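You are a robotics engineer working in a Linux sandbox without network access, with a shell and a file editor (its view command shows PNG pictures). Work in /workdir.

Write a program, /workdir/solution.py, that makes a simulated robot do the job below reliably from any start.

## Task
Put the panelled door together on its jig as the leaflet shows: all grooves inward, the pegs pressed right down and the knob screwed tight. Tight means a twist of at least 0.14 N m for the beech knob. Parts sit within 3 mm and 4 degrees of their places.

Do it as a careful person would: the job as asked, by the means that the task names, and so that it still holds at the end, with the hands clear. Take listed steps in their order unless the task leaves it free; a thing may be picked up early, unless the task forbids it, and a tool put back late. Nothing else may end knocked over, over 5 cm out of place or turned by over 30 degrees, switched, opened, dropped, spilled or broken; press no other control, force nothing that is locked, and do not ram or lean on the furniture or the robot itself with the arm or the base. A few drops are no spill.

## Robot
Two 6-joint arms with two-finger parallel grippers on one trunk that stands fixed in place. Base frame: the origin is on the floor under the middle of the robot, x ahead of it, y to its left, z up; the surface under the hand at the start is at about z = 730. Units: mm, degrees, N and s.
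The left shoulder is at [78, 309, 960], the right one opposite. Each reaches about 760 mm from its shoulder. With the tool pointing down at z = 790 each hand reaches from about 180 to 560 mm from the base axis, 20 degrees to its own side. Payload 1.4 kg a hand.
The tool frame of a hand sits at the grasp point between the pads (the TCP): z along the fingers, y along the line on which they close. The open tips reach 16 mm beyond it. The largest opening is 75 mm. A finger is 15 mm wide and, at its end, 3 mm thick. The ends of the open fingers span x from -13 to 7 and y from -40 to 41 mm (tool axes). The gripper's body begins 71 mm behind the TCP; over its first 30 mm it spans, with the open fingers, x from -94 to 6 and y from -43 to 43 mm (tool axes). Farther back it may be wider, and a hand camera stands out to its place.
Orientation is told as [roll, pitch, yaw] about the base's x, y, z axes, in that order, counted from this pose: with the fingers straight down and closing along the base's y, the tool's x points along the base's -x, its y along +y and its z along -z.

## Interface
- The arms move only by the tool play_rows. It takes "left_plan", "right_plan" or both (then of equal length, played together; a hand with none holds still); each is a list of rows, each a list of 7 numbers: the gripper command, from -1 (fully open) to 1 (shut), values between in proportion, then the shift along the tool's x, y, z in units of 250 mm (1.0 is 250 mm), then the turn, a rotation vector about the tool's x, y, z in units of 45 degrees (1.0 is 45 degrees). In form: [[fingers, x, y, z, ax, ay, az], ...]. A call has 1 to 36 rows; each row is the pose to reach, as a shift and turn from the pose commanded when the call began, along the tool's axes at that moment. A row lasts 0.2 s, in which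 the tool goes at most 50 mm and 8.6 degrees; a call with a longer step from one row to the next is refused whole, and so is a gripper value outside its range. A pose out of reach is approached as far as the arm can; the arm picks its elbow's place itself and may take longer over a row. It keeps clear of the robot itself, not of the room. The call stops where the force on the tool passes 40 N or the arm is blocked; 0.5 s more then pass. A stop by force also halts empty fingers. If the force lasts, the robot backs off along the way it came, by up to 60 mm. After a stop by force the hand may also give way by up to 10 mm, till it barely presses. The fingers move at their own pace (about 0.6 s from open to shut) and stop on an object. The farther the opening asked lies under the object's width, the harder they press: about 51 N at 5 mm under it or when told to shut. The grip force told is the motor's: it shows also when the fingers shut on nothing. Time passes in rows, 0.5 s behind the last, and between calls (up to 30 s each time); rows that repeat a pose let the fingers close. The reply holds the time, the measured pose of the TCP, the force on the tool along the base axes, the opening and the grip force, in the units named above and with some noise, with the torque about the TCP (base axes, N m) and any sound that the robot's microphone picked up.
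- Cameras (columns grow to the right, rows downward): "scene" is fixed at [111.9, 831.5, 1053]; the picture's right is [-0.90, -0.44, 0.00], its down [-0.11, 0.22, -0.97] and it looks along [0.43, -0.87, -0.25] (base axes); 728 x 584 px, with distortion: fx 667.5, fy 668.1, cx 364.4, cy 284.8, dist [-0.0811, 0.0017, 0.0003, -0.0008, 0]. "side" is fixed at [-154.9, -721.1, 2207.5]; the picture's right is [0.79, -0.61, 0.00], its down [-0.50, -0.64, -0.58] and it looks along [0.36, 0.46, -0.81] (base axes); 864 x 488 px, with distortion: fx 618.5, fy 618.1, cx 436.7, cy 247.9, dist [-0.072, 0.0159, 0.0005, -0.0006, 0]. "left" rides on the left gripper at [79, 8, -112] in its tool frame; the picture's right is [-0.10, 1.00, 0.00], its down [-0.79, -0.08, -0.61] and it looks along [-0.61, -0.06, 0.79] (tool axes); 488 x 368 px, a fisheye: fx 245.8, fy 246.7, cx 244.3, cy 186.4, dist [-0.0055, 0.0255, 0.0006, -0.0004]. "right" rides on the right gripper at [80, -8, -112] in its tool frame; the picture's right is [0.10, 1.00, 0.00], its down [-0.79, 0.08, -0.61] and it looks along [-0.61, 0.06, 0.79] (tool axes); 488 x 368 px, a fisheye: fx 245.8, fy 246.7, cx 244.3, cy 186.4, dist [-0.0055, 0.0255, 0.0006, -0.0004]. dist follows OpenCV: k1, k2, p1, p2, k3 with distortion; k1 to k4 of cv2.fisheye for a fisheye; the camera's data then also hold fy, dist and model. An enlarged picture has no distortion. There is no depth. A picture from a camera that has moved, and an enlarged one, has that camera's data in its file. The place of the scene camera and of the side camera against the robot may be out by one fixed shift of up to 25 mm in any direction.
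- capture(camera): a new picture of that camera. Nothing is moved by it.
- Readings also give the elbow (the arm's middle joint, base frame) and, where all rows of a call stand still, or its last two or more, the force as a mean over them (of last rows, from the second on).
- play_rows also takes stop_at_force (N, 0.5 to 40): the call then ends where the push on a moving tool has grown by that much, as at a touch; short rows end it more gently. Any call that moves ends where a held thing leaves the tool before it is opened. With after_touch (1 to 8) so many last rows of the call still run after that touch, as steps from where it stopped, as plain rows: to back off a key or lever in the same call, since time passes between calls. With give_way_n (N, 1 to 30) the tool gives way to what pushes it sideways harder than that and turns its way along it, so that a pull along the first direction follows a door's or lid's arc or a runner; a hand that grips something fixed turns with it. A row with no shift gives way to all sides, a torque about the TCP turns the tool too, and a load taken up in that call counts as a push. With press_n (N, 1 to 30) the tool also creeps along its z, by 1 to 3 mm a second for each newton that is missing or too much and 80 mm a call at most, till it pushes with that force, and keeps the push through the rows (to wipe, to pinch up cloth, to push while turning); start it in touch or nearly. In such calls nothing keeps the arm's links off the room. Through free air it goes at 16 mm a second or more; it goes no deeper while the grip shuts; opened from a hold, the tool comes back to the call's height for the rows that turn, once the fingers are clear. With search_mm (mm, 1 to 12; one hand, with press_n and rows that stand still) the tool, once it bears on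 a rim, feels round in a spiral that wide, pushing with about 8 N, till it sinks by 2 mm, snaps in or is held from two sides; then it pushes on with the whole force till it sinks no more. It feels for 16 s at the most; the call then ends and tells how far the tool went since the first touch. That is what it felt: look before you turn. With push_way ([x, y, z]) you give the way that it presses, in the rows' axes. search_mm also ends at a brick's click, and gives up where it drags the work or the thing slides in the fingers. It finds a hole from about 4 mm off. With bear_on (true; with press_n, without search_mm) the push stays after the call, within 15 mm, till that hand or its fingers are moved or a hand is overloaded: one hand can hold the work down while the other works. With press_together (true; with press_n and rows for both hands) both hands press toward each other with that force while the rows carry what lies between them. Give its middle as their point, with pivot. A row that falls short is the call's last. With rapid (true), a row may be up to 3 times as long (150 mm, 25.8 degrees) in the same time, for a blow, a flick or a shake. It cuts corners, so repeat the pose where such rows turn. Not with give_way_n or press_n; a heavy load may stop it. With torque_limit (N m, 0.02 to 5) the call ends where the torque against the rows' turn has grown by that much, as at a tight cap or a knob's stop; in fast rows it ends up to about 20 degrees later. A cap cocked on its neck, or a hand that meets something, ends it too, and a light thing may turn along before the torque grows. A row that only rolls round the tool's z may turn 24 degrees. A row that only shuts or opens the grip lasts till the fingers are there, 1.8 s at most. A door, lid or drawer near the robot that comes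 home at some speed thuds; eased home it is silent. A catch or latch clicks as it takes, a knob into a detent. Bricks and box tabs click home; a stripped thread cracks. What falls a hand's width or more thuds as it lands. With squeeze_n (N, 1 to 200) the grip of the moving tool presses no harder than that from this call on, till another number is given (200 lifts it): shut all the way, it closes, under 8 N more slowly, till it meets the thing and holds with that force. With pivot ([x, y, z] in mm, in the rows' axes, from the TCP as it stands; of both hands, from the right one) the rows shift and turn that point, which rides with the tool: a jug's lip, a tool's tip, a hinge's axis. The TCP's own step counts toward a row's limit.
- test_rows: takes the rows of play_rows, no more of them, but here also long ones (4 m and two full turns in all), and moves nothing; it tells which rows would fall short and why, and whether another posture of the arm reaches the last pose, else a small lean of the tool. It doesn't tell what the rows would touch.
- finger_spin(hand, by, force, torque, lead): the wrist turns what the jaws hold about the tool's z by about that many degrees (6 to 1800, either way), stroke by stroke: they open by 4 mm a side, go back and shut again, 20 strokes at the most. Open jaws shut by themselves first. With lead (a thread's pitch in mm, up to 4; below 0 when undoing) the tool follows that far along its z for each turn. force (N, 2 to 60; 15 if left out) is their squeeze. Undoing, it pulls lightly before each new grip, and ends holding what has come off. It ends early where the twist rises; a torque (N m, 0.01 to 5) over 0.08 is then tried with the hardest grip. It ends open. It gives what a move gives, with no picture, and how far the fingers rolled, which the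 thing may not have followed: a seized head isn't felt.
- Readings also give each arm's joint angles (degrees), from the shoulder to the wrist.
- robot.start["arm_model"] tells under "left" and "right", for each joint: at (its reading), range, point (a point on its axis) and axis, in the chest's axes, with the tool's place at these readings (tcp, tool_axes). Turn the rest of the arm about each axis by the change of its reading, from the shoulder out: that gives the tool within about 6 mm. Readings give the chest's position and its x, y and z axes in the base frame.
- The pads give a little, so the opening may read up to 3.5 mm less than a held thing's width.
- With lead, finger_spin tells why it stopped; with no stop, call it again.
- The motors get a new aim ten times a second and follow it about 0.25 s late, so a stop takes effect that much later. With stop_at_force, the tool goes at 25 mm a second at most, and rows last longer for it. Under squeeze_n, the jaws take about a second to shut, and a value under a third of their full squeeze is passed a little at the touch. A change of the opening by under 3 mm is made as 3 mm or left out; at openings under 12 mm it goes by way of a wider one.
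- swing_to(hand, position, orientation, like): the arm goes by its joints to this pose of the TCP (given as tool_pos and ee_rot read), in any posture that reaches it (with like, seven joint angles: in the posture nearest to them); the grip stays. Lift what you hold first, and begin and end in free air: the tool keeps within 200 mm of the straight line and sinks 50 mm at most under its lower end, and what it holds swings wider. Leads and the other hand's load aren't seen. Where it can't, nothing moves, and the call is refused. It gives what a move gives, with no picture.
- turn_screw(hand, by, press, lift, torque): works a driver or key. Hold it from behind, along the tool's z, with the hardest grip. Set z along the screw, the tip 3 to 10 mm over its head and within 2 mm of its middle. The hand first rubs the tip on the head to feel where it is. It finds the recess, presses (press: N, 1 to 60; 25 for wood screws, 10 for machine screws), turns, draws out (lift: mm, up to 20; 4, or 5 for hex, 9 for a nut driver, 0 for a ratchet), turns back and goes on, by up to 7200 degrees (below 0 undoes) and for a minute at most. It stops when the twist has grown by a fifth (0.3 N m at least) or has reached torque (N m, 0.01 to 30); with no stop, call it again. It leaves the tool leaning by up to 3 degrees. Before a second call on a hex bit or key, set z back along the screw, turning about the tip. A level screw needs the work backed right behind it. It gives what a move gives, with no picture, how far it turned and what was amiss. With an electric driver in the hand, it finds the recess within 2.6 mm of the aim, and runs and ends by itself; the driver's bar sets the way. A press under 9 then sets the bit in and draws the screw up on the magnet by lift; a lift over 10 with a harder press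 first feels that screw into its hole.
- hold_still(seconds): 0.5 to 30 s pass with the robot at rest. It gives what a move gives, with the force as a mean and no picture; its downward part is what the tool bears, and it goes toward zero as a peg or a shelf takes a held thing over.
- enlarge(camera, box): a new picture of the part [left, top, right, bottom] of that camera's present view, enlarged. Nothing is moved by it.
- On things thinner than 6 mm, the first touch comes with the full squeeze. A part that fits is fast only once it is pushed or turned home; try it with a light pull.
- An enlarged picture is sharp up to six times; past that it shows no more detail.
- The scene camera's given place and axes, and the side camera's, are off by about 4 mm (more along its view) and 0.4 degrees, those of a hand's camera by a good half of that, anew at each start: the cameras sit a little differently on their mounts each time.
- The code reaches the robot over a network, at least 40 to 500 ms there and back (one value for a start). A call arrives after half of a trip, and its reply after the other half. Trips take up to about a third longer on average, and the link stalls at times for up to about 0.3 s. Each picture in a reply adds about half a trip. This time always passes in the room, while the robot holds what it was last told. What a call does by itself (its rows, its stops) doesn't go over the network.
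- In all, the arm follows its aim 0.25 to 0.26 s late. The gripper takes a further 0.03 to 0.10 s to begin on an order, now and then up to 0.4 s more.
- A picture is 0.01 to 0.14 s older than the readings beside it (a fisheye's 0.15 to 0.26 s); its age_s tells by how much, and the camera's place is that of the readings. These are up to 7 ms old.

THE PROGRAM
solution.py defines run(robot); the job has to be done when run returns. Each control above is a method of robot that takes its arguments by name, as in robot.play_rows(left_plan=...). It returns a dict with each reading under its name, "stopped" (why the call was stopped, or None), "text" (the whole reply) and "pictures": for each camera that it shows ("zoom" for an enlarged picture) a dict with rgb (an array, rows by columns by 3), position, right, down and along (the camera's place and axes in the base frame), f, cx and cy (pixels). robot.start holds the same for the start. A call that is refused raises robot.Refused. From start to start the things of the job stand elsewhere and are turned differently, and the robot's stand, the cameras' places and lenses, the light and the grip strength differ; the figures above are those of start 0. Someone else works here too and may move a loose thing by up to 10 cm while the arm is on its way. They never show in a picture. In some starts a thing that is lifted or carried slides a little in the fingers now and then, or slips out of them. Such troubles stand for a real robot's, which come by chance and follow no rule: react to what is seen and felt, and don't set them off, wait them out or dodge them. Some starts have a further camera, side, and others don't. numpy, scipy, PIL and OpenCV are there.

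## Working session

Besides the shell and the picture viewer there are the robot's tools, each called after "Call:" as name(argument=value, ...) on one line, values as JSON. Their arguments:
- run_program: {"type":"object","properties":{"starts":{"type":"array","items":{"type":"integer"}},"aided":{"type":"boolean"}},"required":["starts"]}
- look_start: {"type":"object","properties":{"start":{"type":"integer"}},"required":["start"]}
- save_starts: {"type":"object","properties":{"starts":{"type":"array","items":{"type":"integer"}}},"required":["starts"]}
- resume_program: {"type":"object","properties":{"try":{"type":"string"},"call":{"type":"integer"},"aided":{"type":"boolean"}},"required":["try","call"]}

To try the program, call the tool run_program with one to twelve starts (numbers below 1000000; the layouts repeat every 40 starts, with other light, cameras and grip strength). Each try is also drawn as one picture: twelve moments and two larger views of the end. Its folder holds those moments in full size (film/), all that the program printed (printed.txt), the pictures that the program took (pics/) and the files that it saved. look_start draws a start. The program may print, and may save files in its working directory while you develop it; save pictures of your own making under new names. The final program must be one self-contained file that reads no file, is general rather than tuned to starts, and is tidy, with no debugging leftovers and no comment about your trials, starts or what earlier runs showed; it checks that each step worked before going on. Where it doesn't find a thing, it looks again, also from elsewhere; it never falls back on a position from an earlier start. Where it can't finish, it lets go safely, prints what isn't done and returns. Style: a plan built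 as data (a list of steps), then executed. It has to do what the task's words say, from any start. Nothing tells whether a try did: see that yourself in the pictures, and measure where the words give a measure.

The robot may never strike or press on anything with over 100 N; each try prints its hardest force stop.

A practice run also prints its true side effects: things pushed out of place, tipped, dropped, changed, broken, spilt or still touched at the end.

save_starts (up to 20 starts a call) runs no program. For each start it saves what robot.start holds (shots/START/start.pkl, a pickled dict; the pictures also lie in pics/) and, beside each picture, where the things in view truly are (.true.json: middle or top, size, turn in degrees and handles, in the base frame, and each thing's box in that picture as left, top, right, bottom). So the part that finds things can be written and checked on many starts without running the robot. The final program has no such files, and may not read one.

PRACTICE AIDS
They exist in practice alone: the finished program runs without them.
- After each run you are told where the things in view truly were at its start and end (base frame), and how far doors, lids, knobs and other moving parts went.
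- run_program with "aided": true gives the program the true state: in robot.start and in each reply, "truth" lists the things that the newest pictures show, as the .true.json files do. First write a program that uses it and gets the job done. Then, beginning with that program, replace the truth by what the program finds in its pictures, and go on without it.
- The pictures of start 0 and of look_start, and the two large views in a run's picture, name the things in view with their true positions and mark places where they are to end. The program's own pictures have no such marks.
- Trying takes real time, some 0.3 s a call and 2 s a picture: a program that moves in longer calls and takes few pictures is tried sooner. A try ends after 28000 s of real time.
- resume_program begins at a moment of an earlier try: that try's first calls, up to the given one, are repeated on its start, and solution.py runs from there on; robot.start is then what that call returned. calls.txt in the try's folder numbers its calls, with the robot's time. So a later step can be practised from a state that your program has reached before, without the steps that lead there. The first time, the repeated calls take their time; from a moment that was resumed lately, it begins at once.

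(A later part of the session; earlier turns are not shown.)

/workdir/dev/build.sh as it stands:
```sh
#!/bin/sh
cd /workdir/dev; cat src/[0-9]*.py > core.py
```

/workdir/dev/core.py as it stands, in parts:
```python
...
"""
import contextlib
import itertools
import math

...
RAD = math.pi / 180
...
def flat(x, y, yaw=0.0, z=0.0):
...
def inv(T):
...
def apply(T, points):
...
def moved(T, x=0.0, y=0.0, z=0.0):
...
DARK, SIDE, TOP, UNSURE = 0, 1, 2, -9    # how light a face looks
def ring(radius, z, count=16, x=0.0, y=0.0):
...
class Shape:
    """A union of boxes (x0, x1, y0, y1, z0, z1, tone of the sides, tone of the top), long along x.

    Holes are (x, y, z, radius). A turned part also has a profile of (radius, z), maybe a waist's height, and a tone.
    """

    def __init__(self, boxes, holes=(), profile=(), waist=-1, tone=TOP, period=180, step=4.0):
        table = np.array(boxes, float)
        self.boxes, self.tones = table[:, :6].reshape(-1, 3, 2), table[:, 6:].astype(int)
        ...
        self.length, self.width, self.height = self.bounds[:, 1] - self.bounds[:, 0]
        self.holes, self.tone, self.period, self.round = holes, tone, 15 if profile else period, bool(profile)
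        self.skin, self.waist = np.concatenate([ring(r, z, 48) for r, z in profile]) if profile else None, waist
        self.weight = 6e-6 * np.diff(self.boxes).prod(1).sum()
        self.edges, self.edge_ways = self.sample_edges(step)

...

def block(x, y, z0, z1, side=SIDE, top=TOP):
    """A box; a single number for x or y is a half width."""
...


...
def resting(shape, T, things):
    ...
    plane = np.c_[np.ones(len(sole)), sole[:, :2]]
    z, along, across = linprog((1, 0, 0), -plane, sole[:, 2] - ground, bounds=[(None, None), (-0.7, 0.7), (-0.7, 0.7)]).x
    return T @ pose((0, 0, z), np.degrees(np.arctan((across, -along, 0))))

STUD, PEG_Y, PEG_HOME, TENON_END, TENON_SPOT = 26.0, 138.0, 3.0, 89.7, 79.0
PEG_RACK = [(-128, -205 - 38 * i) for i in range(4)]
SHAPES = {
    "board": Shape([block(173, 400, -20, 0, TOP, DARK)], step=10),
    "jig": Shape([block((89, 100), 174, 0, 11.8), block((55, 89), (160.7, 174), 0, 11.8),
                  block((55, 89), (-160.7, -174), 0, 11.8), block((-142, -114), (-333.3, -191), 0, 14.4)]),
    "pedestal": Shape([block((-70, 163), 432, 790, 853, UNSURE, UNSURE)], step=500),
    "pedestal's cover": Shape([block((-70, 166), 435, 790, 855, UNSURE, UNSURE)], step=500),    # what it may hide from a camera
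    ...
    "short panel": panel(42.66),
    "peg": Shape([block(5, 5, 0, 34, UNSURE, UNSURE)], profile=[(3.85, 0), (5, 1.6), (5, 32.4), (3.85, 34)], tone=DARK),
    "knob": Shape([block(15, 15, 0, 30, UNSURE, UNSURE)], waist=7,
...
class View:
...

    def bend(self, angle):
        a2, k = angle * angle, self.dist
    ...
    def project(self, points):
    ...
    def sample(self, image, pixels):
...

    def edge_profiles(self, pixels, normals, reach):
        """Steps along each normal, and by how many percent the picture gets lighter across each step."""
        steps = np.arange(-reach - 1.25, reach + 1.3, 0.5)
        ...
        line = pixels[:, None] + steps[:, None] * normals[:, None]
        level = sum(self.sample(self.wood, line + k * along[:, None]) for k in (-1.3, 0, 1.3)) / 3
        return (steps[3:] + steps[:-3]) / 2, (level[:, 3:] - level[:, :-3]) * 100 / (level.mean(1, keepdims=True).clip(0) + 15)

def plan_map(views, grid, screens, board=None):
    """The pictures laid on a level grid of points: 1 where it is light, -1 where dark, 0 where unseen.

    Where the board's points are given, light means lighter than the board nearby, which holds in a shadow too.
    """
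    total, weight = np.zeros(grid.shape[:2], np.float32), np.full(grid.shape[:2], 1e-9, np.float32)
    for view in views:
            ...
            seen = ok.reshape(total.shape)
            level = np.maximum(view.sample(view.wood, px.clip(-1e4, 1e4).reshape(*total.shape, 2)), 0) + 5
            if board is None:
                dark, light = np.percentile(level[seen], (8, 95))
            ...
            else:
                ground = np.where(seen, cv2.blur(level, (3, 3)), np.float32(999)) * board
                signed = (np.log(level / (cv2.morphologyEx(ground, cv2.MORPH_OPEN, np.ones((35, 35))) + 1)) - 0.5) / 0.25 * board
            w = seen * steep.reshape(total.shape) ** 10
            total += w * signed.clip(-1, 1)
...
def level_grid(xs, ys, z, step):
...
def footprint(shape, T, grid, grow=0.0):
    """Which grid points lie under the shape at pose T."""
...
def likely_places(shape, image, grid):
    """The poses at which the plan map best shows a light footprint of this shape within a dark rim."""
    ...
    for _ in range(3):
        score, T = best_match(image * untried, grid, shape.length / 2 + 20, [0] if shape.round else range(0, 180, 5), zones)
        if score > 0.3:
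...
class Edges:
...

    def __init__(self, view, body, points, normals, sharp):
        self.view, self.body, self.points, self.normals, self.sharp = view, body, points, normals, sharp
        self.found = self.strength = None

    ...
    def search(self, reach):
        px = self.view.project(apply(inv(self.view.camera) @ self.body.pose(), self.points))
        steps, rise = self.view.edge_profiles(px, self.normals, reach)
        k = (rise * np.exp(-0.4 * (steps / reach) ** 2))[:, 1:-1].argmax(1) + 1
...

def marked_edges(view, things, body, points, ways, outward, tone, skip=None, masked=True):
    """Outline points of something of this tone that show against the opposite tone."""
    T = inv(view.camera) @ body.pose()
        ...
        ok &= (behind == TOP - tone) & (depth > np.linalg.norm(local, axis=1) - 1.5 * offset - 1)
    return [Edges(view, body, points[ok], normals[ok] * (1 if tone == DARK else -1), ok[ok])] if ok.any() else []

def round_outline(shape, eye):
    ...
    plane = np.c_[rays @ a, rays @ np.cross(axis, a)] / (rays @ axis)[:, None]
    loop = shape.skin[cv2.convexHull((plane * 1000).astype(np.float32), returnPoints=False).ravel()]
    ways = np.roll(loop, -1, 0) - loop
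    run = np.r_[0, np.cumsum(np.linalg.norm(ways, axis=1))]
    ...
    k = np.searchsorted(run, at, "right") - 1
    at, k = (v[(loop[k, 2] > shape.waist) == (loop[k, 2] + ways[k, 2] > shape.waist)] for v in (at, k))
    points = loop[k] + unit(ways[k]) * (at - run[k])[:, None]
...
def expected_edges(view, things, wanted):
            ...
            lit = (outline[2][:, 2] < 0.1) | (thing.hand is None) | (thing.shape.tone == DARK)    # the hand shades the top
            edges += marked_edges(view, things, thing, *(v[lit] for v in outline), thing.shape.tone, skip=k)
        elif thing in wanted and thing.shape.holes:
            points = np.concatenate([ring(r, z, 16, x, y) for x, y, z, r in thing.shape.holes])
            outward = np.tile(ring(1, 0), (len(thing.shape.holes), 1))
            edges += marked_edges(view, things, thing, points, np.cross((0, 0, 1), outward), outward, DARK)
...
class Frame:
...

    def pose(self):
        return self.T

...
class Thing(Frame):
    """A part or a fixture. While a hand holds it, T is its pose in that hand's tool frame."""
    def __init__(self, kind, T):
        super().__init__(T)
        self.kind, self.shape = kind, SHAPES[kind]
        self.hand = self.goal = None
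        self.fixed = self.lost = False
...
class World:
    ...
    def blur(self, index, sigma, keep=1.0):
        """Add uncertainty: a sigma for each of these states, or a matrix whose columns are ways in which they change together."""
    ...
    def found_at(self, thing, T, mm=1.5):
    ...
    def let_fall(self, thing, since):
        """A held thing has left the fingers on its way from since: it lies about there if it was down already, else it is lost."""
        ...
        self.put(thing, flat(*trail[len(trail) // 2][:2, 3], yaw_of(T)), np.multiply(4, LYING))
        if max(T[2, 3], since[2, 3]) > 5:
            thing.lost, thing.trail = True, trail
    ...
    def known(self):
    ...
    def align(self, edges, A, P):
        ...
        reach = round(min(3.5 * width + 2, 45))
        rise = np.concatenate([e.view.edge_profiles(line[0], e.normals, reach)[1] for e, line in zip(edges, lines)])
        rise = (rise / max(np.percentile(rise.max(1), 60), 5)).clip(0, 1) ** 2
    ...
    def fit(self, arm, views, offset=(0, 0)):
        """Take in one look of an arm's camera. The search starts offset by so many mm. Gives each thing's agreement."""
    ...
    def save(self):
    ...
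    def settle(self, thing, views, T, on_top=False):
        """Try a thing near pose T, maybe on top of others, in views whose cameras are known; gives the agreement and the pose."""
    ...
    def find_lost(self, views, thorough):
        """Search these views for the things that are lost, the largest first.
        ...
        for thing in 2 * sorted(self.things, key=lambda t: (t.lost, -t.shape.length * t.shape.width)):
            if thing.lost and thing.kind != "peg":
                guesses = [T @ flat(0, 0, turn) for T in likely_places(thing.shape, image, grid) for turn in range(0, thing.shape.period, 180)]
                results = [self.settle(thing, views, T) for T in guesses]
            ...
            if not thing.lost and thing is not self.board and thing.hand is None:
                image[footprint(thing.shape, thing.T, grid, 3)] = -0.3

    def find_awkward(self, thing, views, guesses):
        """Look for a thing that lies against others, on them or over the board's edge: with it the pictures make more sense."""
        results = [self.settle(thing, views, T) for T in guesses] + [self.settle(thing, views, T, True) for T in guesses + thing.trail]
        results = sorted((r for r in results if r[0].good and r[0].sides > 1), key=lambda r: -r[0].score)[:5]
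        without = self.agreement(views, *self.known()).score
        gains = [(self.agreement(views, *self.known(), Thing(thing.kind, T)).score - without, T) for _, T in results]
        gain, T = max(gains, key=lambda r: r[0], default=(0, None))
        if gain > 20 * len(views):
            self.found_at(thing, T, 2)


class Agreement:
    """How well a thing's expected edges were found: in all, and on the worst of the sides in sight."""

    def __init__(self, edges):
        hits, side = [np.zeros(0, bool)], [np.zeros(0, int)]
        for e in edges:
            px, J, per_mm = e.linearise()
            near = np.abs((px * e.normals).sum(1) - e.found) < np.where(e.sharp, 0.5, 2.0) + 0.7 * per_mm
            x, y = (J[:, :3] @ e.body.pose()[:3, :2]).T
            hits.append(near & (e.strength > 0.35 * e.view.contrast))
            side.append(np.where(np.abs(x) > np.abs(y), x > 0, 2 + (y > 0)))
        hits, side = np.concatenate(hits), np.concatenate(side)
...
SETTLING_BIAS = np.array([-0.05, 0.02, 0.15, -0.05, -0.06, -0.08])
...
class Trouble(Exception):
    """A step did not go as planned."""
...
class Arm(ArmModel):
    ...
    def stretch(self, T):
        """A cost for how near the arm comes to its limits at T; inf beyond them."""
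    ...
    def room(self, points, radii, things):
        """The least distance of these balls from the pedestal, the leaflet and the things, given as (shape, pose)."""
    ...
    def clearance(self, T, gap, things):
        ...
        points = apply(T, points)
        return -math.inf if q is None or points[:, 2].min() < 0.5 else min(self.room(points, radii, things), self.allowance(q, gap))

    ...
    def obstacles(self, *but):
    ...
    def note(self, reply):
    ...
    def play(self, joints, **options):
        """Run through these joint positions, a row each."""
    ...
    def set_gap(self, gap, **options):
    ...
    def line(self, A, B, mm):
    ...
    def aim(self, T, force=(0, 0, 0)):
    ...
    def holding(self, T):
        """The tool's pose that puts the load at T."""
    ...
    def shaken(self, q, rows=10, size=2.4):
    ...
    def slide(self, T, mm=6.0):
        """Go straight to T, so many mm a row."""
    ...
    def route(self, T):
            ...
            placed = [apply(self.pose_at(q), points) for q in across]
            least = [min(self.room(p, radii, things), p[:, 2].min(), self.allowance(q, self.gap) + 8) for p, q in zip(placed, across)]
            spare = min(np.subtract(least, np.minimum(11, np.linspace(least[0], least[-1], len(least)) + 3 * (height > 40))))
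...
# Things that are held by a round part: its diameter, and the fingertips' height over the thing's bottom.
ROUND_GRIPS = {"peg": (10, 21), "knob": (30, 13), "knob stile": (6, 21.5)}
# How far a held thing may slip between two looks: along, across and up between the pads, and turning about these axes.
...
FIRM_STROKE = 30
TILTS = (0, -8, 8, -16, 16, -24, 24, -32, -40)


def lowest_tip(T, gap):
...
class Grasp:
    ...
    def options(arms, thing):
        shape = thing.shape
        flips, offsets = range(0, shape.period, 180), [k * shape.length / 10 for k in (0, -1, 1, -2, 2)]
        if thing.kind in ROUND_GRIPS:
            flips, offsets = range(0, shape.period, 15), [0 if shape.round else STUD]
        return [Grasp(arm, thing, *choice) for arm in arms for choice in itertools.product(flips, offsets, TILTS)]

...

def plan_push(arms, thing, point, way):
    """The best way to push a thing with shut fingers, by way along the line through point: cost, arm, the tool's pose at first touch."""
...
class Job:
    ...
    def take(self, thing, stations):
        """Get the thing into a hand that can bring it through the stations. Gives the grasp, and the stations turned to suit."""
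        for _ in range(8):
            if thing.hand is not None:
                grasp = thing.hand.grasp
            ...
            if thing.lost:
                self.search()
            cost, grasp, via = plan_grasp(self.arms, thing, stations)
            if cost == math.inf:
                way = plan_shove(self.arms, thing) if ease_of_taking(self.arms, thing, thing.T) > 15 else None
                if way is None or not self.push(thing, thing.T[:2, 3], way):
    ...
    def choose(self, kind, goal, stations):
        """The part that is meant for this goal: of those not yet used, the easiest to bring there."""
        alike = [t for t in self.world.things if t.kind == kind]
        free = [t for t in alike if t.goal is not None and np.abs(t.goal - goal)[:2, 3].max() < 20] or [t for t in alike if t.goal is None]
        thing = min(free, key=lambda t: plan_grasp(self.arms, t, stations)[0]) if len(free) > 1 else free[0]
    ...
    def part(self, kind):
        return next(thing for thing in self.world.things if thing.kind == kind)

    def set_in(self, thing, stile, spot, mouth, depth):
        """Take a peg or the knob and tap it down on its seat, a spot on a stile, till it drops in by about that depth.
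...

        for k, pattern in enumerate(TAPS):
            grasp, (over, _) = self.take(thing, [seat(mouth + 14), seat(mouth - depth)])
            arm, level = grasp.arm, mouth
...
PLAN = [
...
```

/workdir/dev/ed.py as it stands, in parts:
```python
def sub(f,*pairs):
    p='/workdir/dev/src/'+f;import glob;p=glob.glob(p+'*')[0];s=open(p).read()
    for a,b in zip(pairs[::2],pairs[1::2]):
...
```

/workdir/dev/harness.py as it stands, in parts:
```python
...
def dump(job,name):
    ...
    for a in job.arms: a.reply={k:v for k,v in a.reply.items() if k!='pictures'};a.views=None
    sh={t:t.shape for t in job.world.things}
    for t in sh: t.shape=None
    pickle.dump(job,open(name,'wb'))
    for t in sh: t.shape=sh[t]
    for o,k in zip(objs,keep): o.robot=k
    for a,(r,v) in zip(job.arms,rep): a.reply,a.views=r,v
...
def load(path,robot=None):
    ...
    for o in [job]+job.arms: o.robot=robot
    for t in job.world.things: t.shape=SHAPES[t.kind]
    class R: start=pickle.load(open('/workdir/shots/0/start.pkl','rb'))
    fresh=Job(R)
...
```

```bash
cd /workdir; cat > /tmp/e1.py <<'EOF'
import sys;sys.path.insert(0,'/workdir/dev')
from ed import *
sub('1','import contextlib\n','import contextlib\nimport functools\n')
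sub('2','''    Holes are (x, y, z, radius). A turned part also has a profile of (radius, z), maybe a waist's height, and a tone.
    """

    def __init__(self, boxes, holes=(), profile=(), waist=-1, tone=TOP, period=180, step=4.0):
''','''    Holes are (x, y, z, radius). It looks the same again after a turn by period.
    """
    round = fallen = False

    def __init__(self, boxes, holes=(), period=180, step=4.0):
''','''        self.holes, self.tone, self.period, self.round = holes, tone, 15 if profile else period, bool(profile)
        self.skin, self.waist = np.concatenate([ring(r, z, 48) for r, z in profile]) if profile else None, waist
''','''        self.holes, self.period = holes, period
''','''def block(x, y''','''class Turned(Shape):
    """A turned part with this profile of (radius, z) and maybe a waist: standing, or fallen with its foot toward -x."""
    round = True

    def __init__(self, profile, tone, waist=-1, fallen=False):
        radius, length = np.max(profile, 0)
        if fallen:
            super().__init__([block(length / 2, radius, 0, 2 * radius, UNSURE, UNSURE)], period=180 if waist < 0 else 360)
        else:
            super().__init__([block(radius, radius, 0, length, UNSURE, UNSURE)], period=15)
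        skin = np.concatenate([ring(r, z, 48) for r, z in profile])
        self.axis = pose((-length / 2, 0, radius), (0, 90, 0)) if fallen else np.eye(4)
        self.skin, self.head, self.tone, self.fallen = apply(self.axis, skin), skin[:, 2] > waist, tone, fallen
        self.topples = math.atan2(profile[0][0], length / 2) / RAD    # the lean from which it no longer stands up


def block(x, y''','''PEG_RACK = [''','''PEG = [(3.85, 0), (5, 1.6), (5, 32.4), (3.85, 34)]
KNOB = [(10, 0), (10, 2.5), (9, 11.5), (13, 13.7), (15, 17), (15, 24), (13, 27.6), (8, 29.6), (1, 30)]
PEG_RACK = [''')
between('2','    "peg": Shape(','}\n','''    "peg": Turned(PEG, DARK),
    "knob": Turned(KNOB, TOP, 7),
    "fallen peg": Turned(PEG, DARK, fallen=True),
    "fallen knob": Turned(KNOB, TOP, 7, fallen=True),
''')
sub('3','''    def bend(self''','''    @functools.cached_property
    def walnut(self):
        """High where the picture is as red and as dark as a peg."""
        red, green, _ = cv2.split(cv2.GaussianBlur(self.rgb.astype(np.float32) + 8, (0, 0), 0.8))
        return 500 * (red / green) ** 3 / green.clip(50) ** 0.24

    def bend(self''','''    def edge_profiles(self, pixels, normals, reach):
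        """Steps along each normal, and by how many percent the picture gets''','''    def edge_profiles(self, image, pixels, normals, reach):
        """Steps along each normal, and by how many percent the image gets''','sum(self.sample(self.wood, line','sum(self.sample(image, line',
'def plan_map(views, grid, screens, board=None):','def plan_map(views, grid, screens, board=None, walnut=False):',
'''which holds in a shadow too.
''','''which holds in a shadow too.
    With walnut, it means redder than what is close beside.
''','''            level = np.maximum(view.sample(view.wood, px.clip(-1e4, 1e4).reshape(*total.shape, 2)), 0) + 5
''','''            level = np.maximum(view.sample(view.walnut if walnut else view.wood, px.clip(-1e4, 1e4).reshape(*total.shape, 2)), 0) + 5
''','''                ground = np.where(seen, cv2.blur(level, (3, 3)), np.float32(999)) * board
                signed = (np.log(level / (cv2.morphologyEx(ground, cv2.MORPH_OPEN, np.ones((35, 35))) + 1)) - 0.5) / 0.25 * board
''','''                cells, step = (9, 0.22) if walnut else (35, 0.5)
                ground = np.where(seen, cv2.blur(level, (3, 3)), np.float32(999)) * board
                signed = (2 * np.log(level / (cv2.morphologyEx(ground, cv2.MORPH_OPEN, np.ones((cells, cells))) + 1)) / step - 2) * board
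''','[0] if shape.round else range(0, 180, 5)','[0] if shape.period < 180 else range(0, 180, 5)',
'''normals, sharp):
        self.view, self.body, self.points, self.normals, self.sharp = view, body, points, normals, sharp
        self.found = self.strength = None''','''normals, sharp, walnut=False):
        self.view, self.body, self.points, self.normals, self.sharp = view, body, points, normals, sharp
        self.image, self.found, self.strength = view.walnut if walnut else view.wood, None, None''',
'self.view.edge_profiles(px,','self.view.edge_profiles(self.image, px,',
'''tone, skip=None, masked=True):
    """Outline points of something of this tone that show against the opposite tone."""''','''tone, skip=None, masked=True, walnut=False):
    """Outline points of something of this tone that show against the opposite tone. Walnut counts as light by its redness."""''',
'(1 if tone == DARK else -1), ok[ok])]','(1 if tone == DARK else -1), ok[ok], walnut)]',
'''    loop = shape.skin[cv2.convexHull((plane * 1000).astype(np.float32), returnPoints=False).ravel()]
''','''    hull = cv2.convexHull((plane * 1000).astype(np.float32), returnPoints=False).ravel()
    loop, head = shape.skin[hull], shape.head[hull]
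''','''(v[(loop[k, 2] > shape.waist) == (loop[k, 2] + ways[k, 2] > shape.waist)] for v in (at, k))''','''(v[(head == np.roll(head, -1))[k]] for v in (at, k))''',
'''thing.shape.tone, skip=k)
''','''thing.shape.tone, skip=k)
            if thing.shape.tone == DARK and (thing.hand is None or thing.shape.fallen):
                edges += marked_edges(view, things, thing, *outline, TOP, skip=k, walnut=True)
''')
sub('4','e.view.edge_profiles(line[0]','e.view.edge_profiles(e.image, line[0]',
'''        self.kind, self.shape = kind, SHAPES[kind]
        self.hand = self.goal = None''','''        self.kind = kind
        self.hand = self.goal = None''','''    def pose(self):
        return self.T if self.hand''','''    @property
    def shape(self):
        return SHAPES[self.kind]

    def pose(self):
        return self.T if self.hand''',
'''            if thing.lost and thing.kind != "peg":
''','''            if thing.lost and not (thing.shape.round and thing.trail or "peg" in thing.kind):
''','''grid, 3)] = -0.3
''','''grid, 3)] = -0.3
        for thing in self.things:
            if thing.lost and thing.shape.round and (thing.trail or "peg" in thing.kind):
                self.find_turned(thing, views)

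    def find_turned(self, thing, views):
        """Look for a peg or the knob that was let fall: standing or on its side, on the board, the door or in the rack."""
        name, others = thing.kind.split()[-1], [t for t in self.known() if t.shape.round and t.hand is None]
        guesses = [(Thing(name, flat(x, y, 0, 2)), False) for x, y in PEG_RACK if name == "peg"]
        for kind, ground in itertools.product((name, "fallen " + name), (0, 20)):
            shape = SHAPES[kind]
            grid = level_grid((-200, 200), (-430, 430), ground + shape.height / 2, 2)
            image = plan_map(views[-1:], grid, [self.base], footprint(self.board.shape, flat(0, 0), grid, -2), name == "peg")
            for other in self.known():
                if other is not self.board and other.hand is None and other.shape.tone == shape.tone:
                    image[footprint(other.shape, other.T, grid, 3)] = -0.3
            guesses += [(Thing(kind, T @ flat(0, 0, turn)), True) for T in likely_places(shape, image, grid) for turn in range(0, shape.period, 180)]
        results = [(*self.settle(trial, views, trial.T, loose), trial.kind) for trial, loose in guesses]
        results = [(fit, T, kind) for fit, T, kind in results if fit.good and fit.sides > 2 and fit.hits > 12 * len(views)
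                   and all(np.linalg.norm((T - other.T)[:2, 3]) > 9 for other in others)]
        if results:
            _, T, thing.kind = max(results, key=lambda r: r[0].score)
            self.found_at(thing, T)
''')
sub('2','    round = fallen = False','    round, fallen, tone = False, False, TOP')
sub('5','''points[:, 2].min() < 0.5 else''','''(points[:, 2] - radii).min() < 0.5 else''','min(self.room(p, radii, things), p[:, 2].min(),','min(self.room(p, radii, things), (p[:, 2] - radii).min(),')
sub('6','''ROUND_GRIPS = {"peg": (10, 21), "knob": (30, 13), "knob stile": (6, 21.5)}''','''ROUND_GRIPS = {"peg": (10, 21), "knob": (30, 13), "knob stile": (6, 21.5), "fallen peg": (10, 1.3), "fallen knob": (30, 7)}''',
'''-24, 24, -32, -40)
''','''-24, 24, -32, -40)
RIGHTING_TILT = 28    # a thing that is taken with the hand so tilted can be stood up
''','''        flips, offsets = range(0, shape.period, 180), [k * shape.length / 10 for k in (0, -1, 1, -2, 2)]
        if thing.kind in ROUND_GRIPS:
''','''        flips, offsets, tilts = range(0, shape.period, 180), [k * shape.length / 10 for k in (0, -1, 1, -2, 2)], TILTS
        if shape.fallen:
            flips, offsets, tilts = (0, 180), [shape.length / 4], TILTS + (RIGHTING_TILT,)
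        elif thing.kind in ROUND_GRIPS:
''','itertools.product(flips, offsets, TILTS)','itertools.product(flips, offsets, tilts)',
'''def plan_push(''','''def plan_righting(arms, thing):
    """Where to set down a fallen peg or knob: at a free place, and so nearly upright that it drops onto its foot."""
    shape, things, options = thing.shape, arms[0].obstacles(thing), []
    standing = pose(turn=(0, 0.55 * shape.topples, 0)) @ inv(shape.axis)
    places = [T for T in free_places(arms[0], Thing("knob", None), things) if abs(T[0, 3]) < 125]
    for arm in arms:
        grasp, best = Grasp(arm, thing, 0, shape.length / 4, RIGHTING_TILT), (math.inf, None)
        for place, yaw in itertools.product(places, range(0, 360, 15)):
            T, cost = place @ flat(0, 0, yaw) @ standing, math.dist(place[:2, 3], thing.T[:2, 3]) / 200
            if cost + arm.stretch(grasp.tool(T)) < best[0]:
                best = cheapest([best, (cost + grasp.strain([T], things, grasp.gap)[0] + ease(place), T)])
        if best[1] is not None:
            options.append((plan_grasp(arms, thing, [best[1]])[0], best[1]))
    if not options:
        raise Trouble(f"no hand can stand the {thing.kind} up")
    return cheapest(options)[1]


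def plan_push('''.replace(' + ease(place)',''))
sub('7','''        for _ in range(8):
            if thing.hand is not None:''','''        kind = thing.kind
        for _ in range(8):
            if thing.hand is not None:''','''                self.search()
            cost, grasp, via''','''                self.search()
            if thing.kind != kind:
                raise Trouble(f"the {kind} does not lie as it did")
            cost, grasp, via''',
'if t.kind == kind]\n        free','if t.kind.endswith(kind)]\n        free','if thing.kind == kind)','if thing.kind.endswith(kind))',
'''    def set_in(self''','''    def stand_up(self, thing):
        """Find a peg or the knob if it is lost, and stand it on its foot if it has fallen over."""
        for _ in range(4):
            if thing.lost:
                self.search()
            if not thing.shape.fallen:
                return
            if thing.hand is not None:
                self.lay_aside(thing.hand.grasp)
            grasp, (T,) = self.take(thing, [plan_righting(self.arms, thing)])
            arm = grasp.arm
            arm.travel(arm.holding(moved(T, z=8)))
            arm.play(arm.shaken(arm.aim(arm.holding(T), (0, 0, -2))))
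            arm.play([arm.q - SETTLING_BIAS] * 2)
            arm.set_gap(grasp.gap, squeeze_n=200)
            arm.load = None
            self.world.let_fall(thing, thing.pose())
            arm.slide(moved(arm.pose(), z=35), 4)
        raise Trouble(f"the {thing.kind} does not stay on its foot")

    def set_in(self''','''        for k, pattern in enumerate(TAPS):
''','''        self.stand_up(thing)
        for k, pattern in enumerate(TAPS):
''')
sub('4','if max(T[2, 3], since[2, 3]) > 5:','if max(T[2, 3], since[2, 3]) > 5 or thing.shape.round:')
EOF
python3 /tmp/e1.py && sh dev/build.sh; python3 - <<'EOF'
import re
p='/workdir/dev/harness.py';s=open(p).read()
s=s.replace("""    sh={t:t.shape for t in job.world.things}
    for t in sh: t.shape=None
    pickle.dump(job,open(name,'wb'))
    for t in sh: t.shape=sh[t]
""","""    pickle.dump(job,open(name,'wb'))
""").replace("    for t in job.world.things: t.shape=SHAPES[t.kind]\n","    for t in job.world.things: vars(t).pop('shape',None)\n    job.world.base.shape=SHAPES[\"pedestal's cover\"]\n")
open(p,'w').write(s)
EOF
cat > /tmp/f1.py <<'EOF'
import sys,time;sys.path.insert(0,'/workdir/dev')
from replay import *
run='048_start278';L=looks(run)
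job=load(f'/workdir/runs/{run}/snap_450.pkl');W=job.world
for ns in ((450,),(448,450),(445,),(441,445),(439,),(428,),(417,),(390,)):
    job=load(f'/workdir/runs/{run}/snap_450.pkl');W=job.world;views=[]
    for n in ns:
        arm=at(job,L,n);W.take_in(arm,arm.views);views+=arm.views
    t0=time.time();W.find_lost(views,False)
    print(ns,'%.1fs'%(time.time()-t0),[(t.kind,fmt(t.T)) for t in W.things if t.shape.round and not t.lost])
EOF
OMP_NUM_THREADS=1 python3 /tmp/f1.py
```

```text
(450,) 7.0s [('knob', '(-77.7 -314.5 0.0|0.0 0.0 0.6)'), ('fallen peg', '(-78.5 -213.4 0.0|0.0 0.0 42.8)'), ('fallen peg', '(-29.2 -252.9 0.0|0.0 0.0 24.8)')]
(448, 450) 8.0s [('knob', '(-77.9 -314.3 0.0|0.0 0.0 3.2)'), ('fallen peg', '(-78.8 -214.5 0.0|0.0 0.0 41.3)'), ('fallen peg', '(-29.2 -253.0 0.0|0.0 0.0 24.3)')]
(445,) 6.5s [('fallen peg', '(-74.2 32.8 20.5|0.1 1.0 39.3)')]
(441, 445) 7.3s [('fallen peg', '(-74.2 32.6 20.3|0.6 1.6 40.0)')]
(439,) 7.1s [('knob', '(-77.8 -314.3 0.0|0.0 0.0 -1.8)'), ('fallen peg', '(-30.7 -253.1 0.0|0.0 0.0 23.9)')]
(428,) 7.1s [('fallen peg', '(-78.1 -213.1 0.0|0.0 0.0 41.4)'), ('fallen peg', '(-30.4 -253.6 0.0|0.0 0.0 23.3)')]
(417,) 6.9s [('fallen peg', '(-77.9 -212.9 0.0|0.0 0.0 41.5)')]
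(390,) 6.6s [('fallen peg', '(-74.3 33.0 20.8|-0.3 1.0 39.6)')]
```

```bash
cd /workdir; cat > /tmp/e1.py <<'EOF'
import sys;sys.path.insert(0,'/workdir/dev')
from ed import *
sub('2','''    z, along, across = linprog((1, 0, 0), -plane, sole[:, 2] - ground, bounds=[(None, None), (-0.7, 0.7), (-0.7, 0.7)]).x
''','''    roll = 0 if shape.fallen else 0.7
    z, along, across = linprog((1, 0, 0), -plane, sole[:, 2] - ground, bounds=[(None, None), (-0.7, 0.7), (-roll, roll)]).x
''')
sub('4','''            guesses += [(Thing(kind, T @ flat(0, 0, turn)), True) for T in likely_places(shape, image, grid) for turn in range(0, shape.period, 180)]
''','''            for T, turn in itertools.product(likely_places(shape, image, grid), range(0, shape.period, 180)):
                guesses += [(Thing(kind, T @ flat(0, 0, turn)), loose) for loose in {True, ground > 0}]
''')
EOF
python3 /tmp/e1.py && sh dev/build.sh; sed -i 's/for ns in .*/for ns in ((450,),(439,),(428,),(417,)):/' /tmp/f1.py; OMP_NUM_THREADS=1 python3 /tmp/f1.py
cat > /tmp/f2.py <<'EOF'
import sys,time;sys.path.insert(0,'/workdir/dev')
from replay import *
# share of the walnut edges of pegs that stand in the rack, in logged runs
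for s in (224,253,244,255,257,262,266,272,276):
    run=f'046_start{s}';L=looks(run);tr=open(f'/workdir/runs/{run}/trace.txt').read().split('\n')
    n0=int([l for l in tr if '===== 12' in l][0][1:].split()[0]);job=load(f'/workdir/runs/{run}/snap_{n0}.pkl');W=job.world
    n=min(k for k in L if k>n0);arm=at(job,L,n);f=W.take_in(arm,arm.views)
    print(s,[(fit.count,round(fit.share,2),round(fit.worst,1)) for t,fit in f.items() if t.kind=='peg'],[(len(e.points),round(Agreement([e]).share,2)) for e in W.edges if e.image is not e.view.wood])
EOF
OMP_NUM_THREADS=1 python3 /tmp/f2.py
```

```text
(450,) 7.8s [('knob', '(-77.9 -314.7 0.0|0.0 0.0 0.5)'), ('fallen peg', '(-78.3 -213.2 0.0|0.0 0.0 42.5)'), ('fallen peg', '(-29.1 -253.0 0.0|0.0 0.0 24.3)')]
(439,) 7.4s [('knob', '(-78.1 -314.1 0.0|0.0 0.0 -1.4)'), ('fallen peg', '(-30.7 -253.2 0.0|0.0 0.0 23.7)')]
(428,) 7.1s [('fallen peg', '(-30.0 -253.7 0.0|0.0 0.0 23.7)'), ('fallen peg', '(-77.9 -213.2 0.0|0.0 0.0 42.7)')]
(417,) 7.2s [('fallen peg', '(-77.8 -213.0 0.0|0.0 0.0 41.6)')]
224 [(27, np.float64(1.0), np.float64(1.0)), (27, np.float64(1.0), np.float64(1.0)), (27, np.float64(1.0), np.float64(1.0)), (25, np.float64(0.92), np.float64(1.0))] [(3, np.float64(0.33))]
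253 [(30, np.float64(1.0), np.float64(1.0)), (31, np.float64(1.0), np.float64(1.0)), (30, np.float64(1.0), np.float64(1.0)), (28, np.float64(0.86), np.float64(0.9))] [(5, np.float64(0.2))]
244 [(28, np.float64(0.96), np.float64(1.0)), (28, np.float64(1.0), np.float64(1.0)), (29, np.float64(1.0), np.float64(1.0)), (28, np.float64(0.93), np.float64(0.8))] [(5, np.float64(0.8)), (5, np.float64(1.0)), (6, np.float64(1.0)), (13, np.float64(0.85))]
255 [(29, np.float64(0.93), np.float64(1.0)), (29, np.float64(0.93), np.float64(1.0)), (29, np.float64(0.86), np.float64(1.0)), (28, np.float64(0.82), np.float64(0.8))] [(4, np.float64(0.5)), (4, np.float64(0.5)), (4, np.float64(0.0)), (10, np.float64(0.5))]
257 [(24, np.float64(1.0), np.float64(1.0)), (27, np.float64(0.96), np.float64(1.0)), (26, np.float64(0.96), np.float64(1.0)), (22, np.float64(0.95), np.float64(0.9))] [(2, np.float64(1.0)), (2, np.float64(0.5)), (1, np.float64(0.0)), (2, np.float64(0.5))]
262 [(30, np.float64(0.93), np.float64(1.0)), (30, np.float64(1.0), np.float64(1.0)), (31, np.float64(1.0), np.float64(1.0)), (30, np.float64(1.0), np.float64(1.0))] [(11, np.float64(0.82))]
266 [(25, np.float64(0.96), np.float64(1.0)), (26, np.float64(1.0), np.float64(1.0)), (27, np.float64(1.0), np.float64(1.0)), (26, np.float64(1.0), np.float64(1.0))] [(5, np.float64(0.8))]
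272 [(31, np.float64(1.0), np.float64(1.0)), (31, np.float64(1.0), np.float64(1.0)), (30, np.float64(1.0), np.float64(1.0)), (30, np.float64(0.87), np.float64(0.9))] [(7, np.float64(0.43))]
276 [(29, np.float64(1.0), np.float64(1.0)), (10, np.float64(1.0), np.float64(1.0)), (29, np.float64(1.0), np.float64(1.0)), (25, np.float64(0.88), np.float64(0.8))] [(9, np.float64(0.67))]
```

```bash
cd /workdir; cat > /tmp/f3.py <<'EOF'
import sys,time;sys.path.insert(0,'/workdir/dev')
from replay import *
out=[]
def show(W,arm,things,k=6,half=22):
    v=arm.views[0]
    for t in things:
        E=expected_edges(v,W.known()+[W.base]+[x for x in [t] if x not in W.things],[t]);c=v.project(apply(inv(v.camera)@t.pose(),[(0,0,10)]))[0].round().astype(int).clip(half,v.size-half)
        for e in E: e.search(3)
        W.edges=E;w=np.log(v.walnut);rgb=v.rgb
        ims=[dbg.overlay(W,arm,[v],k)]
        v.rgb=np.dstack([((w-np.median(w[c[1]-half:c[1]+half,c[0]-half:c[0]+half])+.4)*200).clip(0,255).astype(np.uint8)]*3);ims.append(dbg.overlay(W,arm,[v],k));v.rgb=rgb
        out.append(np.vstack([i[(c[1]-half)*k:(c[1]+half)*k,(c[0]-half)*k:(c[0]+half)*k] for i in ims]));f=Agreement(E);print(f.count,round(f.share,2),f.sides,round(f.worst,2))
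if __name__=='__main__':
  for s in (253,255,272):
    run=f'046_start{s}';L=looks(run);tr=open(f'/workdir/runs/{run}/trace.txt').read().split('\n')
    n0=int([l for l in tr if '===== 12' in l][0][1:].split()[0]);job=load(f'/workdir/runs/{run}/snap_{n0}.pkl');W=job.world
    n=min(k for k in L if k>n0);arm=at(job,L,n);f=W.take_in(arm,arm.views)
    show(W,arm,[t for t in W.things if t.kind=='peg'][3:])
  run='048_start278';L=looks(run);job=load(f'/workdir/runs/{run}/snap_450.pkl');W=job.world;arm=at(job,L,450);W.take_in(arm,arm.views)
  show(W,arm,[Thing('fallen peg',flat(-116,-282,91,14.4)),Thing('fallen peg',flat(-78,-214,42))])
  dbg.save(np.hstack(out),'/tmp/s.png')
EOF
OMP_NUM_THREADS=1 python3 /tmp/f3.py
```

```text
28 0.86 2 0.92
28 0.82 2 0.77
30 0.87 2 0.92
46 0.87 1 0.92
48 0.96 4 0.8
```

View /tmp/s.png

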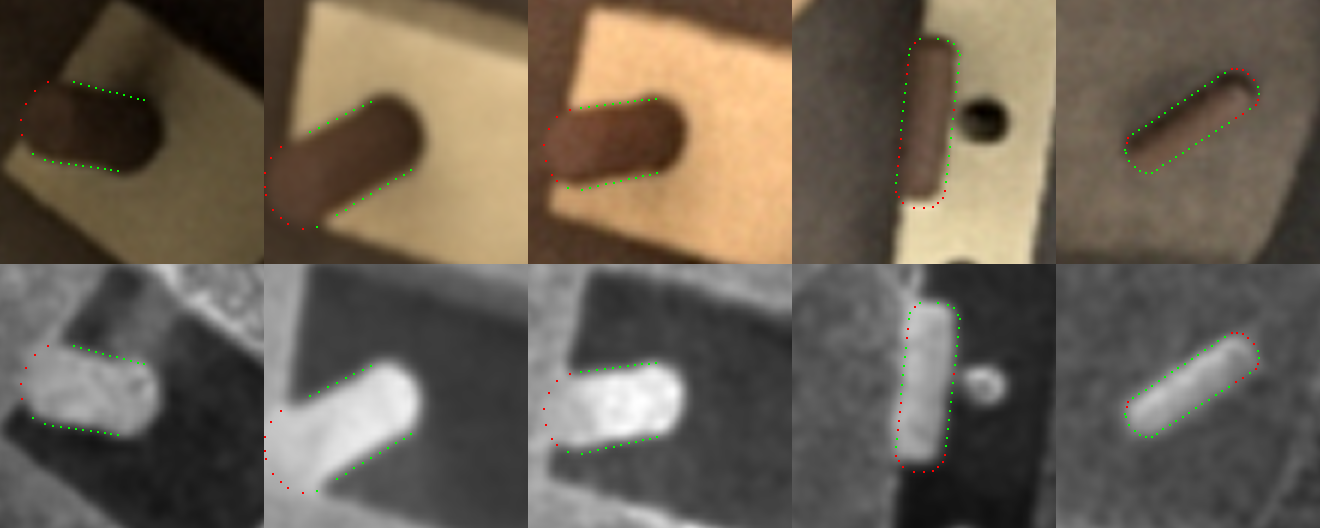

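```bash
cd /workdir; cat > /tmp/e1.py <<'EOF'
import sys;sys.path.insert(0,'/workdir/dev')
from ed import *
sub('3','''+ 8, (0, 0), 0.8))
        return 500 * (red / green) ** 3 / green.clip(50) ** 0.24''','''+ 8, (0, 0), 0.9))
        return 2000 * (red / green) ** 6 / green.clip(50) ** 0.5''','(9, 0.22)','(9, 0.4)',
'''            edges += marked_edges(view, things, thing, *(v[lit] for v in outline), thing.shape.tone, skip=k)
            if thing.shape.tone == DARK and (thing.hand is None or thing.shape.fallen):
                edges += marked_edges(view, things, thing, *outline, TOP, skip=k, walnut=True)
''','''            found = marked_edges(view, things, thing, *(v[lit] for v in outline), thing.shape.tone, skip=k)
            if thing.shape.tone == DARK and (thing.shape.fallen or thing.hand is None and not any(len(e.points) > 8 for e in found)):
                found += marked_edges(view, things, thing, *outline, TOP, skip=k, walnut=True)
            edges += found
''')
sub('4','fit.good and fit.sides > 2 and fit.hits > 12 * len(views)','fit.good and fit.hits > 12 * len(views)')
EOF
python3 /tmp/e1.py && sh dev/build.sh; OMP_NUM_THREADS=1 python3 /tmp/f1.py
cat >> dev/drops.py <<'EOF'
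def truly(r,name):
    b=[t for t in r.truth if 'board' in t['name']];global B
    if b: B=b[0]['centre']
    return [(round(t['centre'][0]-B[0]),round(t['centre'][1]-B[1]),round(t['centre'][2]-750),t['tilt']) for t in r.truth if t['name'].endswith(name)]
def trial(r,job,thing,stations,rng,row=None):
    name=thing.kind.split()[-1]
    drop(job,thing,stations,rng,row)
    for k in range(3):
        try:
            job.free_hands()
            if thing.lost: job.search()
            if not k: say(' found',thing.kind,fmt(thing.T),min(truly(r,name),key=lambda t:math.dist(t[:2],thing.T[:2,3])))
            job.stand_up(thing);say(' ends',thing.kind,fmt(thing.T),min(truly(r,name),key=lambda t:math.dist(t[:2],thing.T[:2,3])));break
        except Trouble as e:
            say('T',e,truly(r,name))
            if 'not found' in str(e): job.world.things.remove(thing);break
_pr=core.plan_righting
def pr(arms,t):
    T=_pr(arms,t);note('righting at',(T@t.shape.axis)[:3,3].round(),'from',fmt(t.T));return T
core.plan_righting=pr
EOF
cat > solution.py <<'EOF'
import sys;sys.path.insert(0,'/workdir/dev')
from drops import *
def run(robot):
    r=tap(robot,0);job=Job(r);rng=np.random.default_rng(int(robot.start['left_tool_pos'][0]*10))
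    try:
        for p in PLAN[:2]: job.attempt(*p)
        pegs=[t for t in job.world.things if t.kind=='peg']
        for peg,(x,y) in zip(pegs[:2],((-60,60),(10,-100))):
            trial(r,job,peg,[flat(x,y,0,34),flat(x,y,0,24)],rng,int(rng.integers(6,12)))
        snap(job)
    finally: finish()
EOF
```

```text
(450,) 7.6s [('knob', '(-77.9 -314.7 0.0|0.0 0.0 0.5)'), ('fallen peg', '(-116.1 -283.1 14.5|-0.0 0.2 91.1)'), ('fallen peg', '(-29.6 -253.2 0.0|0.0 0.0 25.0)'), ('fallen peg', '(-78.3 -213.2 0.0|0.0 0.0 42.4)'), ('peg', '(-125.8 -324.6 0.0|0.0 0.0 -0.0)')]
(439,) 7.2s [('knob', '(-78.1 -314.1 0.0|0.0 0.0 -1.4)')]
(428,) 7.3s [('fallen peg', '(-30.3 -253.5 0.0|0.0 0.0 23.4)'), ('fallen peg', '(-78.1 -212.7 0.0|0.0 0.0 41.2)'), ('fallen peg', '(-11.9 -158.8 0.0|0.0 0.0 -0.4)'), ('fallen peg', '(32.2 -158.7 0.0|0.0 0.0 -0.3)')]
(417,) 7.2s [('fallen peg', '(-78.0 -213.1 0.0|0.0 0.0 42.0)'), ('peg', '(-126.5 -283.0 2.0|0.0 0.0 -0.5)'), ('peg', '(-127.8 -318.8 2.0|0.0 0.0 -0.1)'), ('peg', '(-126.8 -247.6 0.0|0.0 0.0 -0.3)')]
```

Call:
run_program(starts=[253,255], aided=true)

```text
start 253: the program ran to its end; ended at 141 s after 38 calls; force stops 0; side effects: none; picture: runs/049_start253/film.png
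truly, at the start (base frame, mm): knob stile middle [482.0, 5.0, 766.0], turned -90.0 degrees; end rail middle [397.0, 227.0, 760.0], turned -90.0 degrees; end rail middle [397.0, 367.0, 760.0], turned -90.0 degrees; middle rail middle [397.0, 297.0, 760.0], turned -90.0 degrees; long muntin middle [259.0, 295.0, 760.0], turned -90.0 degrees; short muntin middle [197.0, 275.0, 760.0], turned -90.0 degrees; long panel middle [463.0, -280.0, 759.0], turned -90.0 degrees; short panel middle [287.0, -227.0, 759.0], turned -90.0 degrees; long panel middle [376.0, -280.0, 759.0], turned -90.0 degrees; short panel middle [287.0, -344.0, 759.0], turned -90.0 degrees; walnut peg middle [207.0, -200.0, 769.0], turned -90.0 degrees; walnut peg middle [207.0, -238.0, 769.0], turned -90.0 degrees; walnut peg middle [207.0, -276.0, 769.0], turned -90.0 degrees; walnut peg middle [207.0, -314.0, 769.0], turned -90.0 degrees; beech knob middle [207.0, -367.0, 765.0], turned -90.0 degrees; door jig board middle [335.0, 5.0, 747.0], turned -90.0 degrees
truly, at the end (base frame, mm): knob stile middle [482.0, 5.0, 766.0], turned -90.0 degrees; end rail middle [397.0, 227.0, 760.0], turned -90.0 degrees; end rail middle [397.0, 367.0, 760.0], turned -90.0 degrees; middle rail middle [397.0, 297.0, 760.0], turned -90.0 degrees; long muntin middle [259.0, 295.0, 760.0], turned -90.0 degrees; short muntin middle [197.0, 275.0, 760.0], turned -90.0 degrees; long panel middle [463.0, -280.0, 759.0], turned -90.0 degrees; short panel middle [287.0, -227.0, 759.0], turned -90.0 degrees; long panel middle [376.0, -280.0, 759.0], turned -90.0 degrees; short panel middle [287.0, -344.0, 759.0], turned -90.0 degrees; walnut peg middle [249.0, -122.0, 767.0], turned -99.0 degrees; walnut peg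 middle [316.0, -139.0, 767.0], turned -90.0 degrees; walnut peg middle [207.0, -276.0, 769.0], turned -90.0 degrees; walnut peg middle [207.0, -314.0, 769.0], turned -90.0 degrees; beech knob middle [207.0, -367.0, 765.0], turned -90.0 degrees; door jig board middle [335.0, 5.0, 747.0], turned -90.0 degrees
[24 102s] dropped peg row 7 of 19 hand (-63.5 -58.3 79.2|-1.6 5.8 13.6)
[27 110s]  found peg (-85.5 -127.4 0.0|0.0 0.0 -1.3) (-86, -127, 17, 0)
[27 110s]  ends peg (-85.5 -127.4 0.0|0.0 0.0 -1.3) (-86, -127, 17, 0)
[35 133s] dropped peg row 9 of 15 hand (9.0 -105.3 73.9|-7.5 13.2 29.8)
[38 141s]  found peg (-18.2 -145.0 0.0|0.0 0.0 -0.4) (-19, -144, 17, 0)
[38 141s]  ends peg (-18.2 -145.0 0.0|0.0 0.0 -0.4) (-19, -144, 17, 0)
real 136 s 0@0 1@6

start 255: the program ran to its end; ended at 219 s after 59 calls; force stops 0; side effects: none; picture: runs/049_start255/film.png
truly, at the start (base frame, mm): knob stile middle [582.0, 105.0, 766.0], turned -90.0 degrees; end rail middle [497.0, 327.0, 760.0], turned -90.0 degrees; end rail middle [497.0, 467.0, 760.0], turned -90.0 degrees; middle rail middle [497.0, 397.0, 760.0], turned -90.0 degrees; long muntin middle [359.0, 395.0, 760.0], turned -90.0 degrees; short muntin middle [297.0, 375.0, 760.0], turned -90.0 degrees; long panel middle [563.0, -180.0, 759.0], turned -90.0 degrees; short panel middle [387.0, -127.0, 759.0], turned -90.0 degrees; long panel middle [476.0, -180.0, 759.0], turned -90.0 degrees; short panel middle [387.0, -244.0, 759.0], turned -90.0 degrees; walnut peg middle [307.0, -100.0, 769.0], turned -90.0 degrees; walnut peg middle [307.0, -138.0, 769.0], turned -90.0 degrees; walnut peg middle [307.0, -176.0, 769.0], turned -90.0 degrees; walnut peg middle [307.0, -214.0,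 769.0], turned -90.0 degrees; beech knob middle [307.0, -267.0, 765.0], turned -90.0 degrees; door jig board middle [435.0, 105.0, 747.0], turned -90.0 degrees
truly, at the end (base frame, mm): knob stile middle [582.0, 105.0, 766.0], turned -90.0 degrees; end rail middle [497.0, 327.0, 760.0], turned -90.0 degrees; end rail middle [497.0, 467.0, 760.0], turned -90.0 degrees; middle rail middle [497.0, 397.0, 760.0], turned -90.0 degrees; long muntin middle [359.0, 395.0, 760.0], turned -90.0 degrees; short muntin middle [297.0, 375.0, 760.0], turned -90.0 degrees; long panel middle [563.0, -180.0, 759.0], turned -90.0 degrees; short panel middle [387.0, -127.0, 759.0], turned -90.0 degrees; long panel middle [476.0, -180.0, 759.0], turned -90.0 degrees; short panel middle [387.0, -244.0, 759.0], turned -90.0 degrees; walnut peg middle [343.0, 48.0, 767.0], turned -59.0 degrees; walnut peg middle [354.0, -101.0, 767.0], turned -80.0 degrees; walnut peg middle [307.0, -176.0, 769.0], turned -90.0 degrees; walnut peg middle [307.0, -214.0, 769.0], turned -90.0 degrees; beech knob middle [307.0, -267.0, 765.0], turned -90.0 degrees; door jig board middle [435.0, 105.0, 747.0], turned -90.0 degrees
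[23 107s] dropped peg row 10 of 19 hand (-59.4 8.6 70.9|0.6 0.5 -6.0)
[26 114s]  found fallen peg (-83.6 -38.3 0.0|0.0 0.0 118.8) (-83, -38, 5, 90)
[46 184s]  ends peg (-92.6 -56.7 0.0|0.0 0.0 0.9) (-92, -57, 17, 180)
[54 203s] dropped peg row 7 of 16 hand (-26.0 -150.2 68.2|-0.3 0.6 65.3)
[59 219s]  found peg (-124.1 -244.6 0.0|0.0 0.0 -1.1) (-128, -281, 19, 0)
[59 219s]  ends peg (-124.1 -244.6 0.0|0.0 0.0 -1.1) (-128, -281, 19, 0)
real 203 s 0@0 1@0
```

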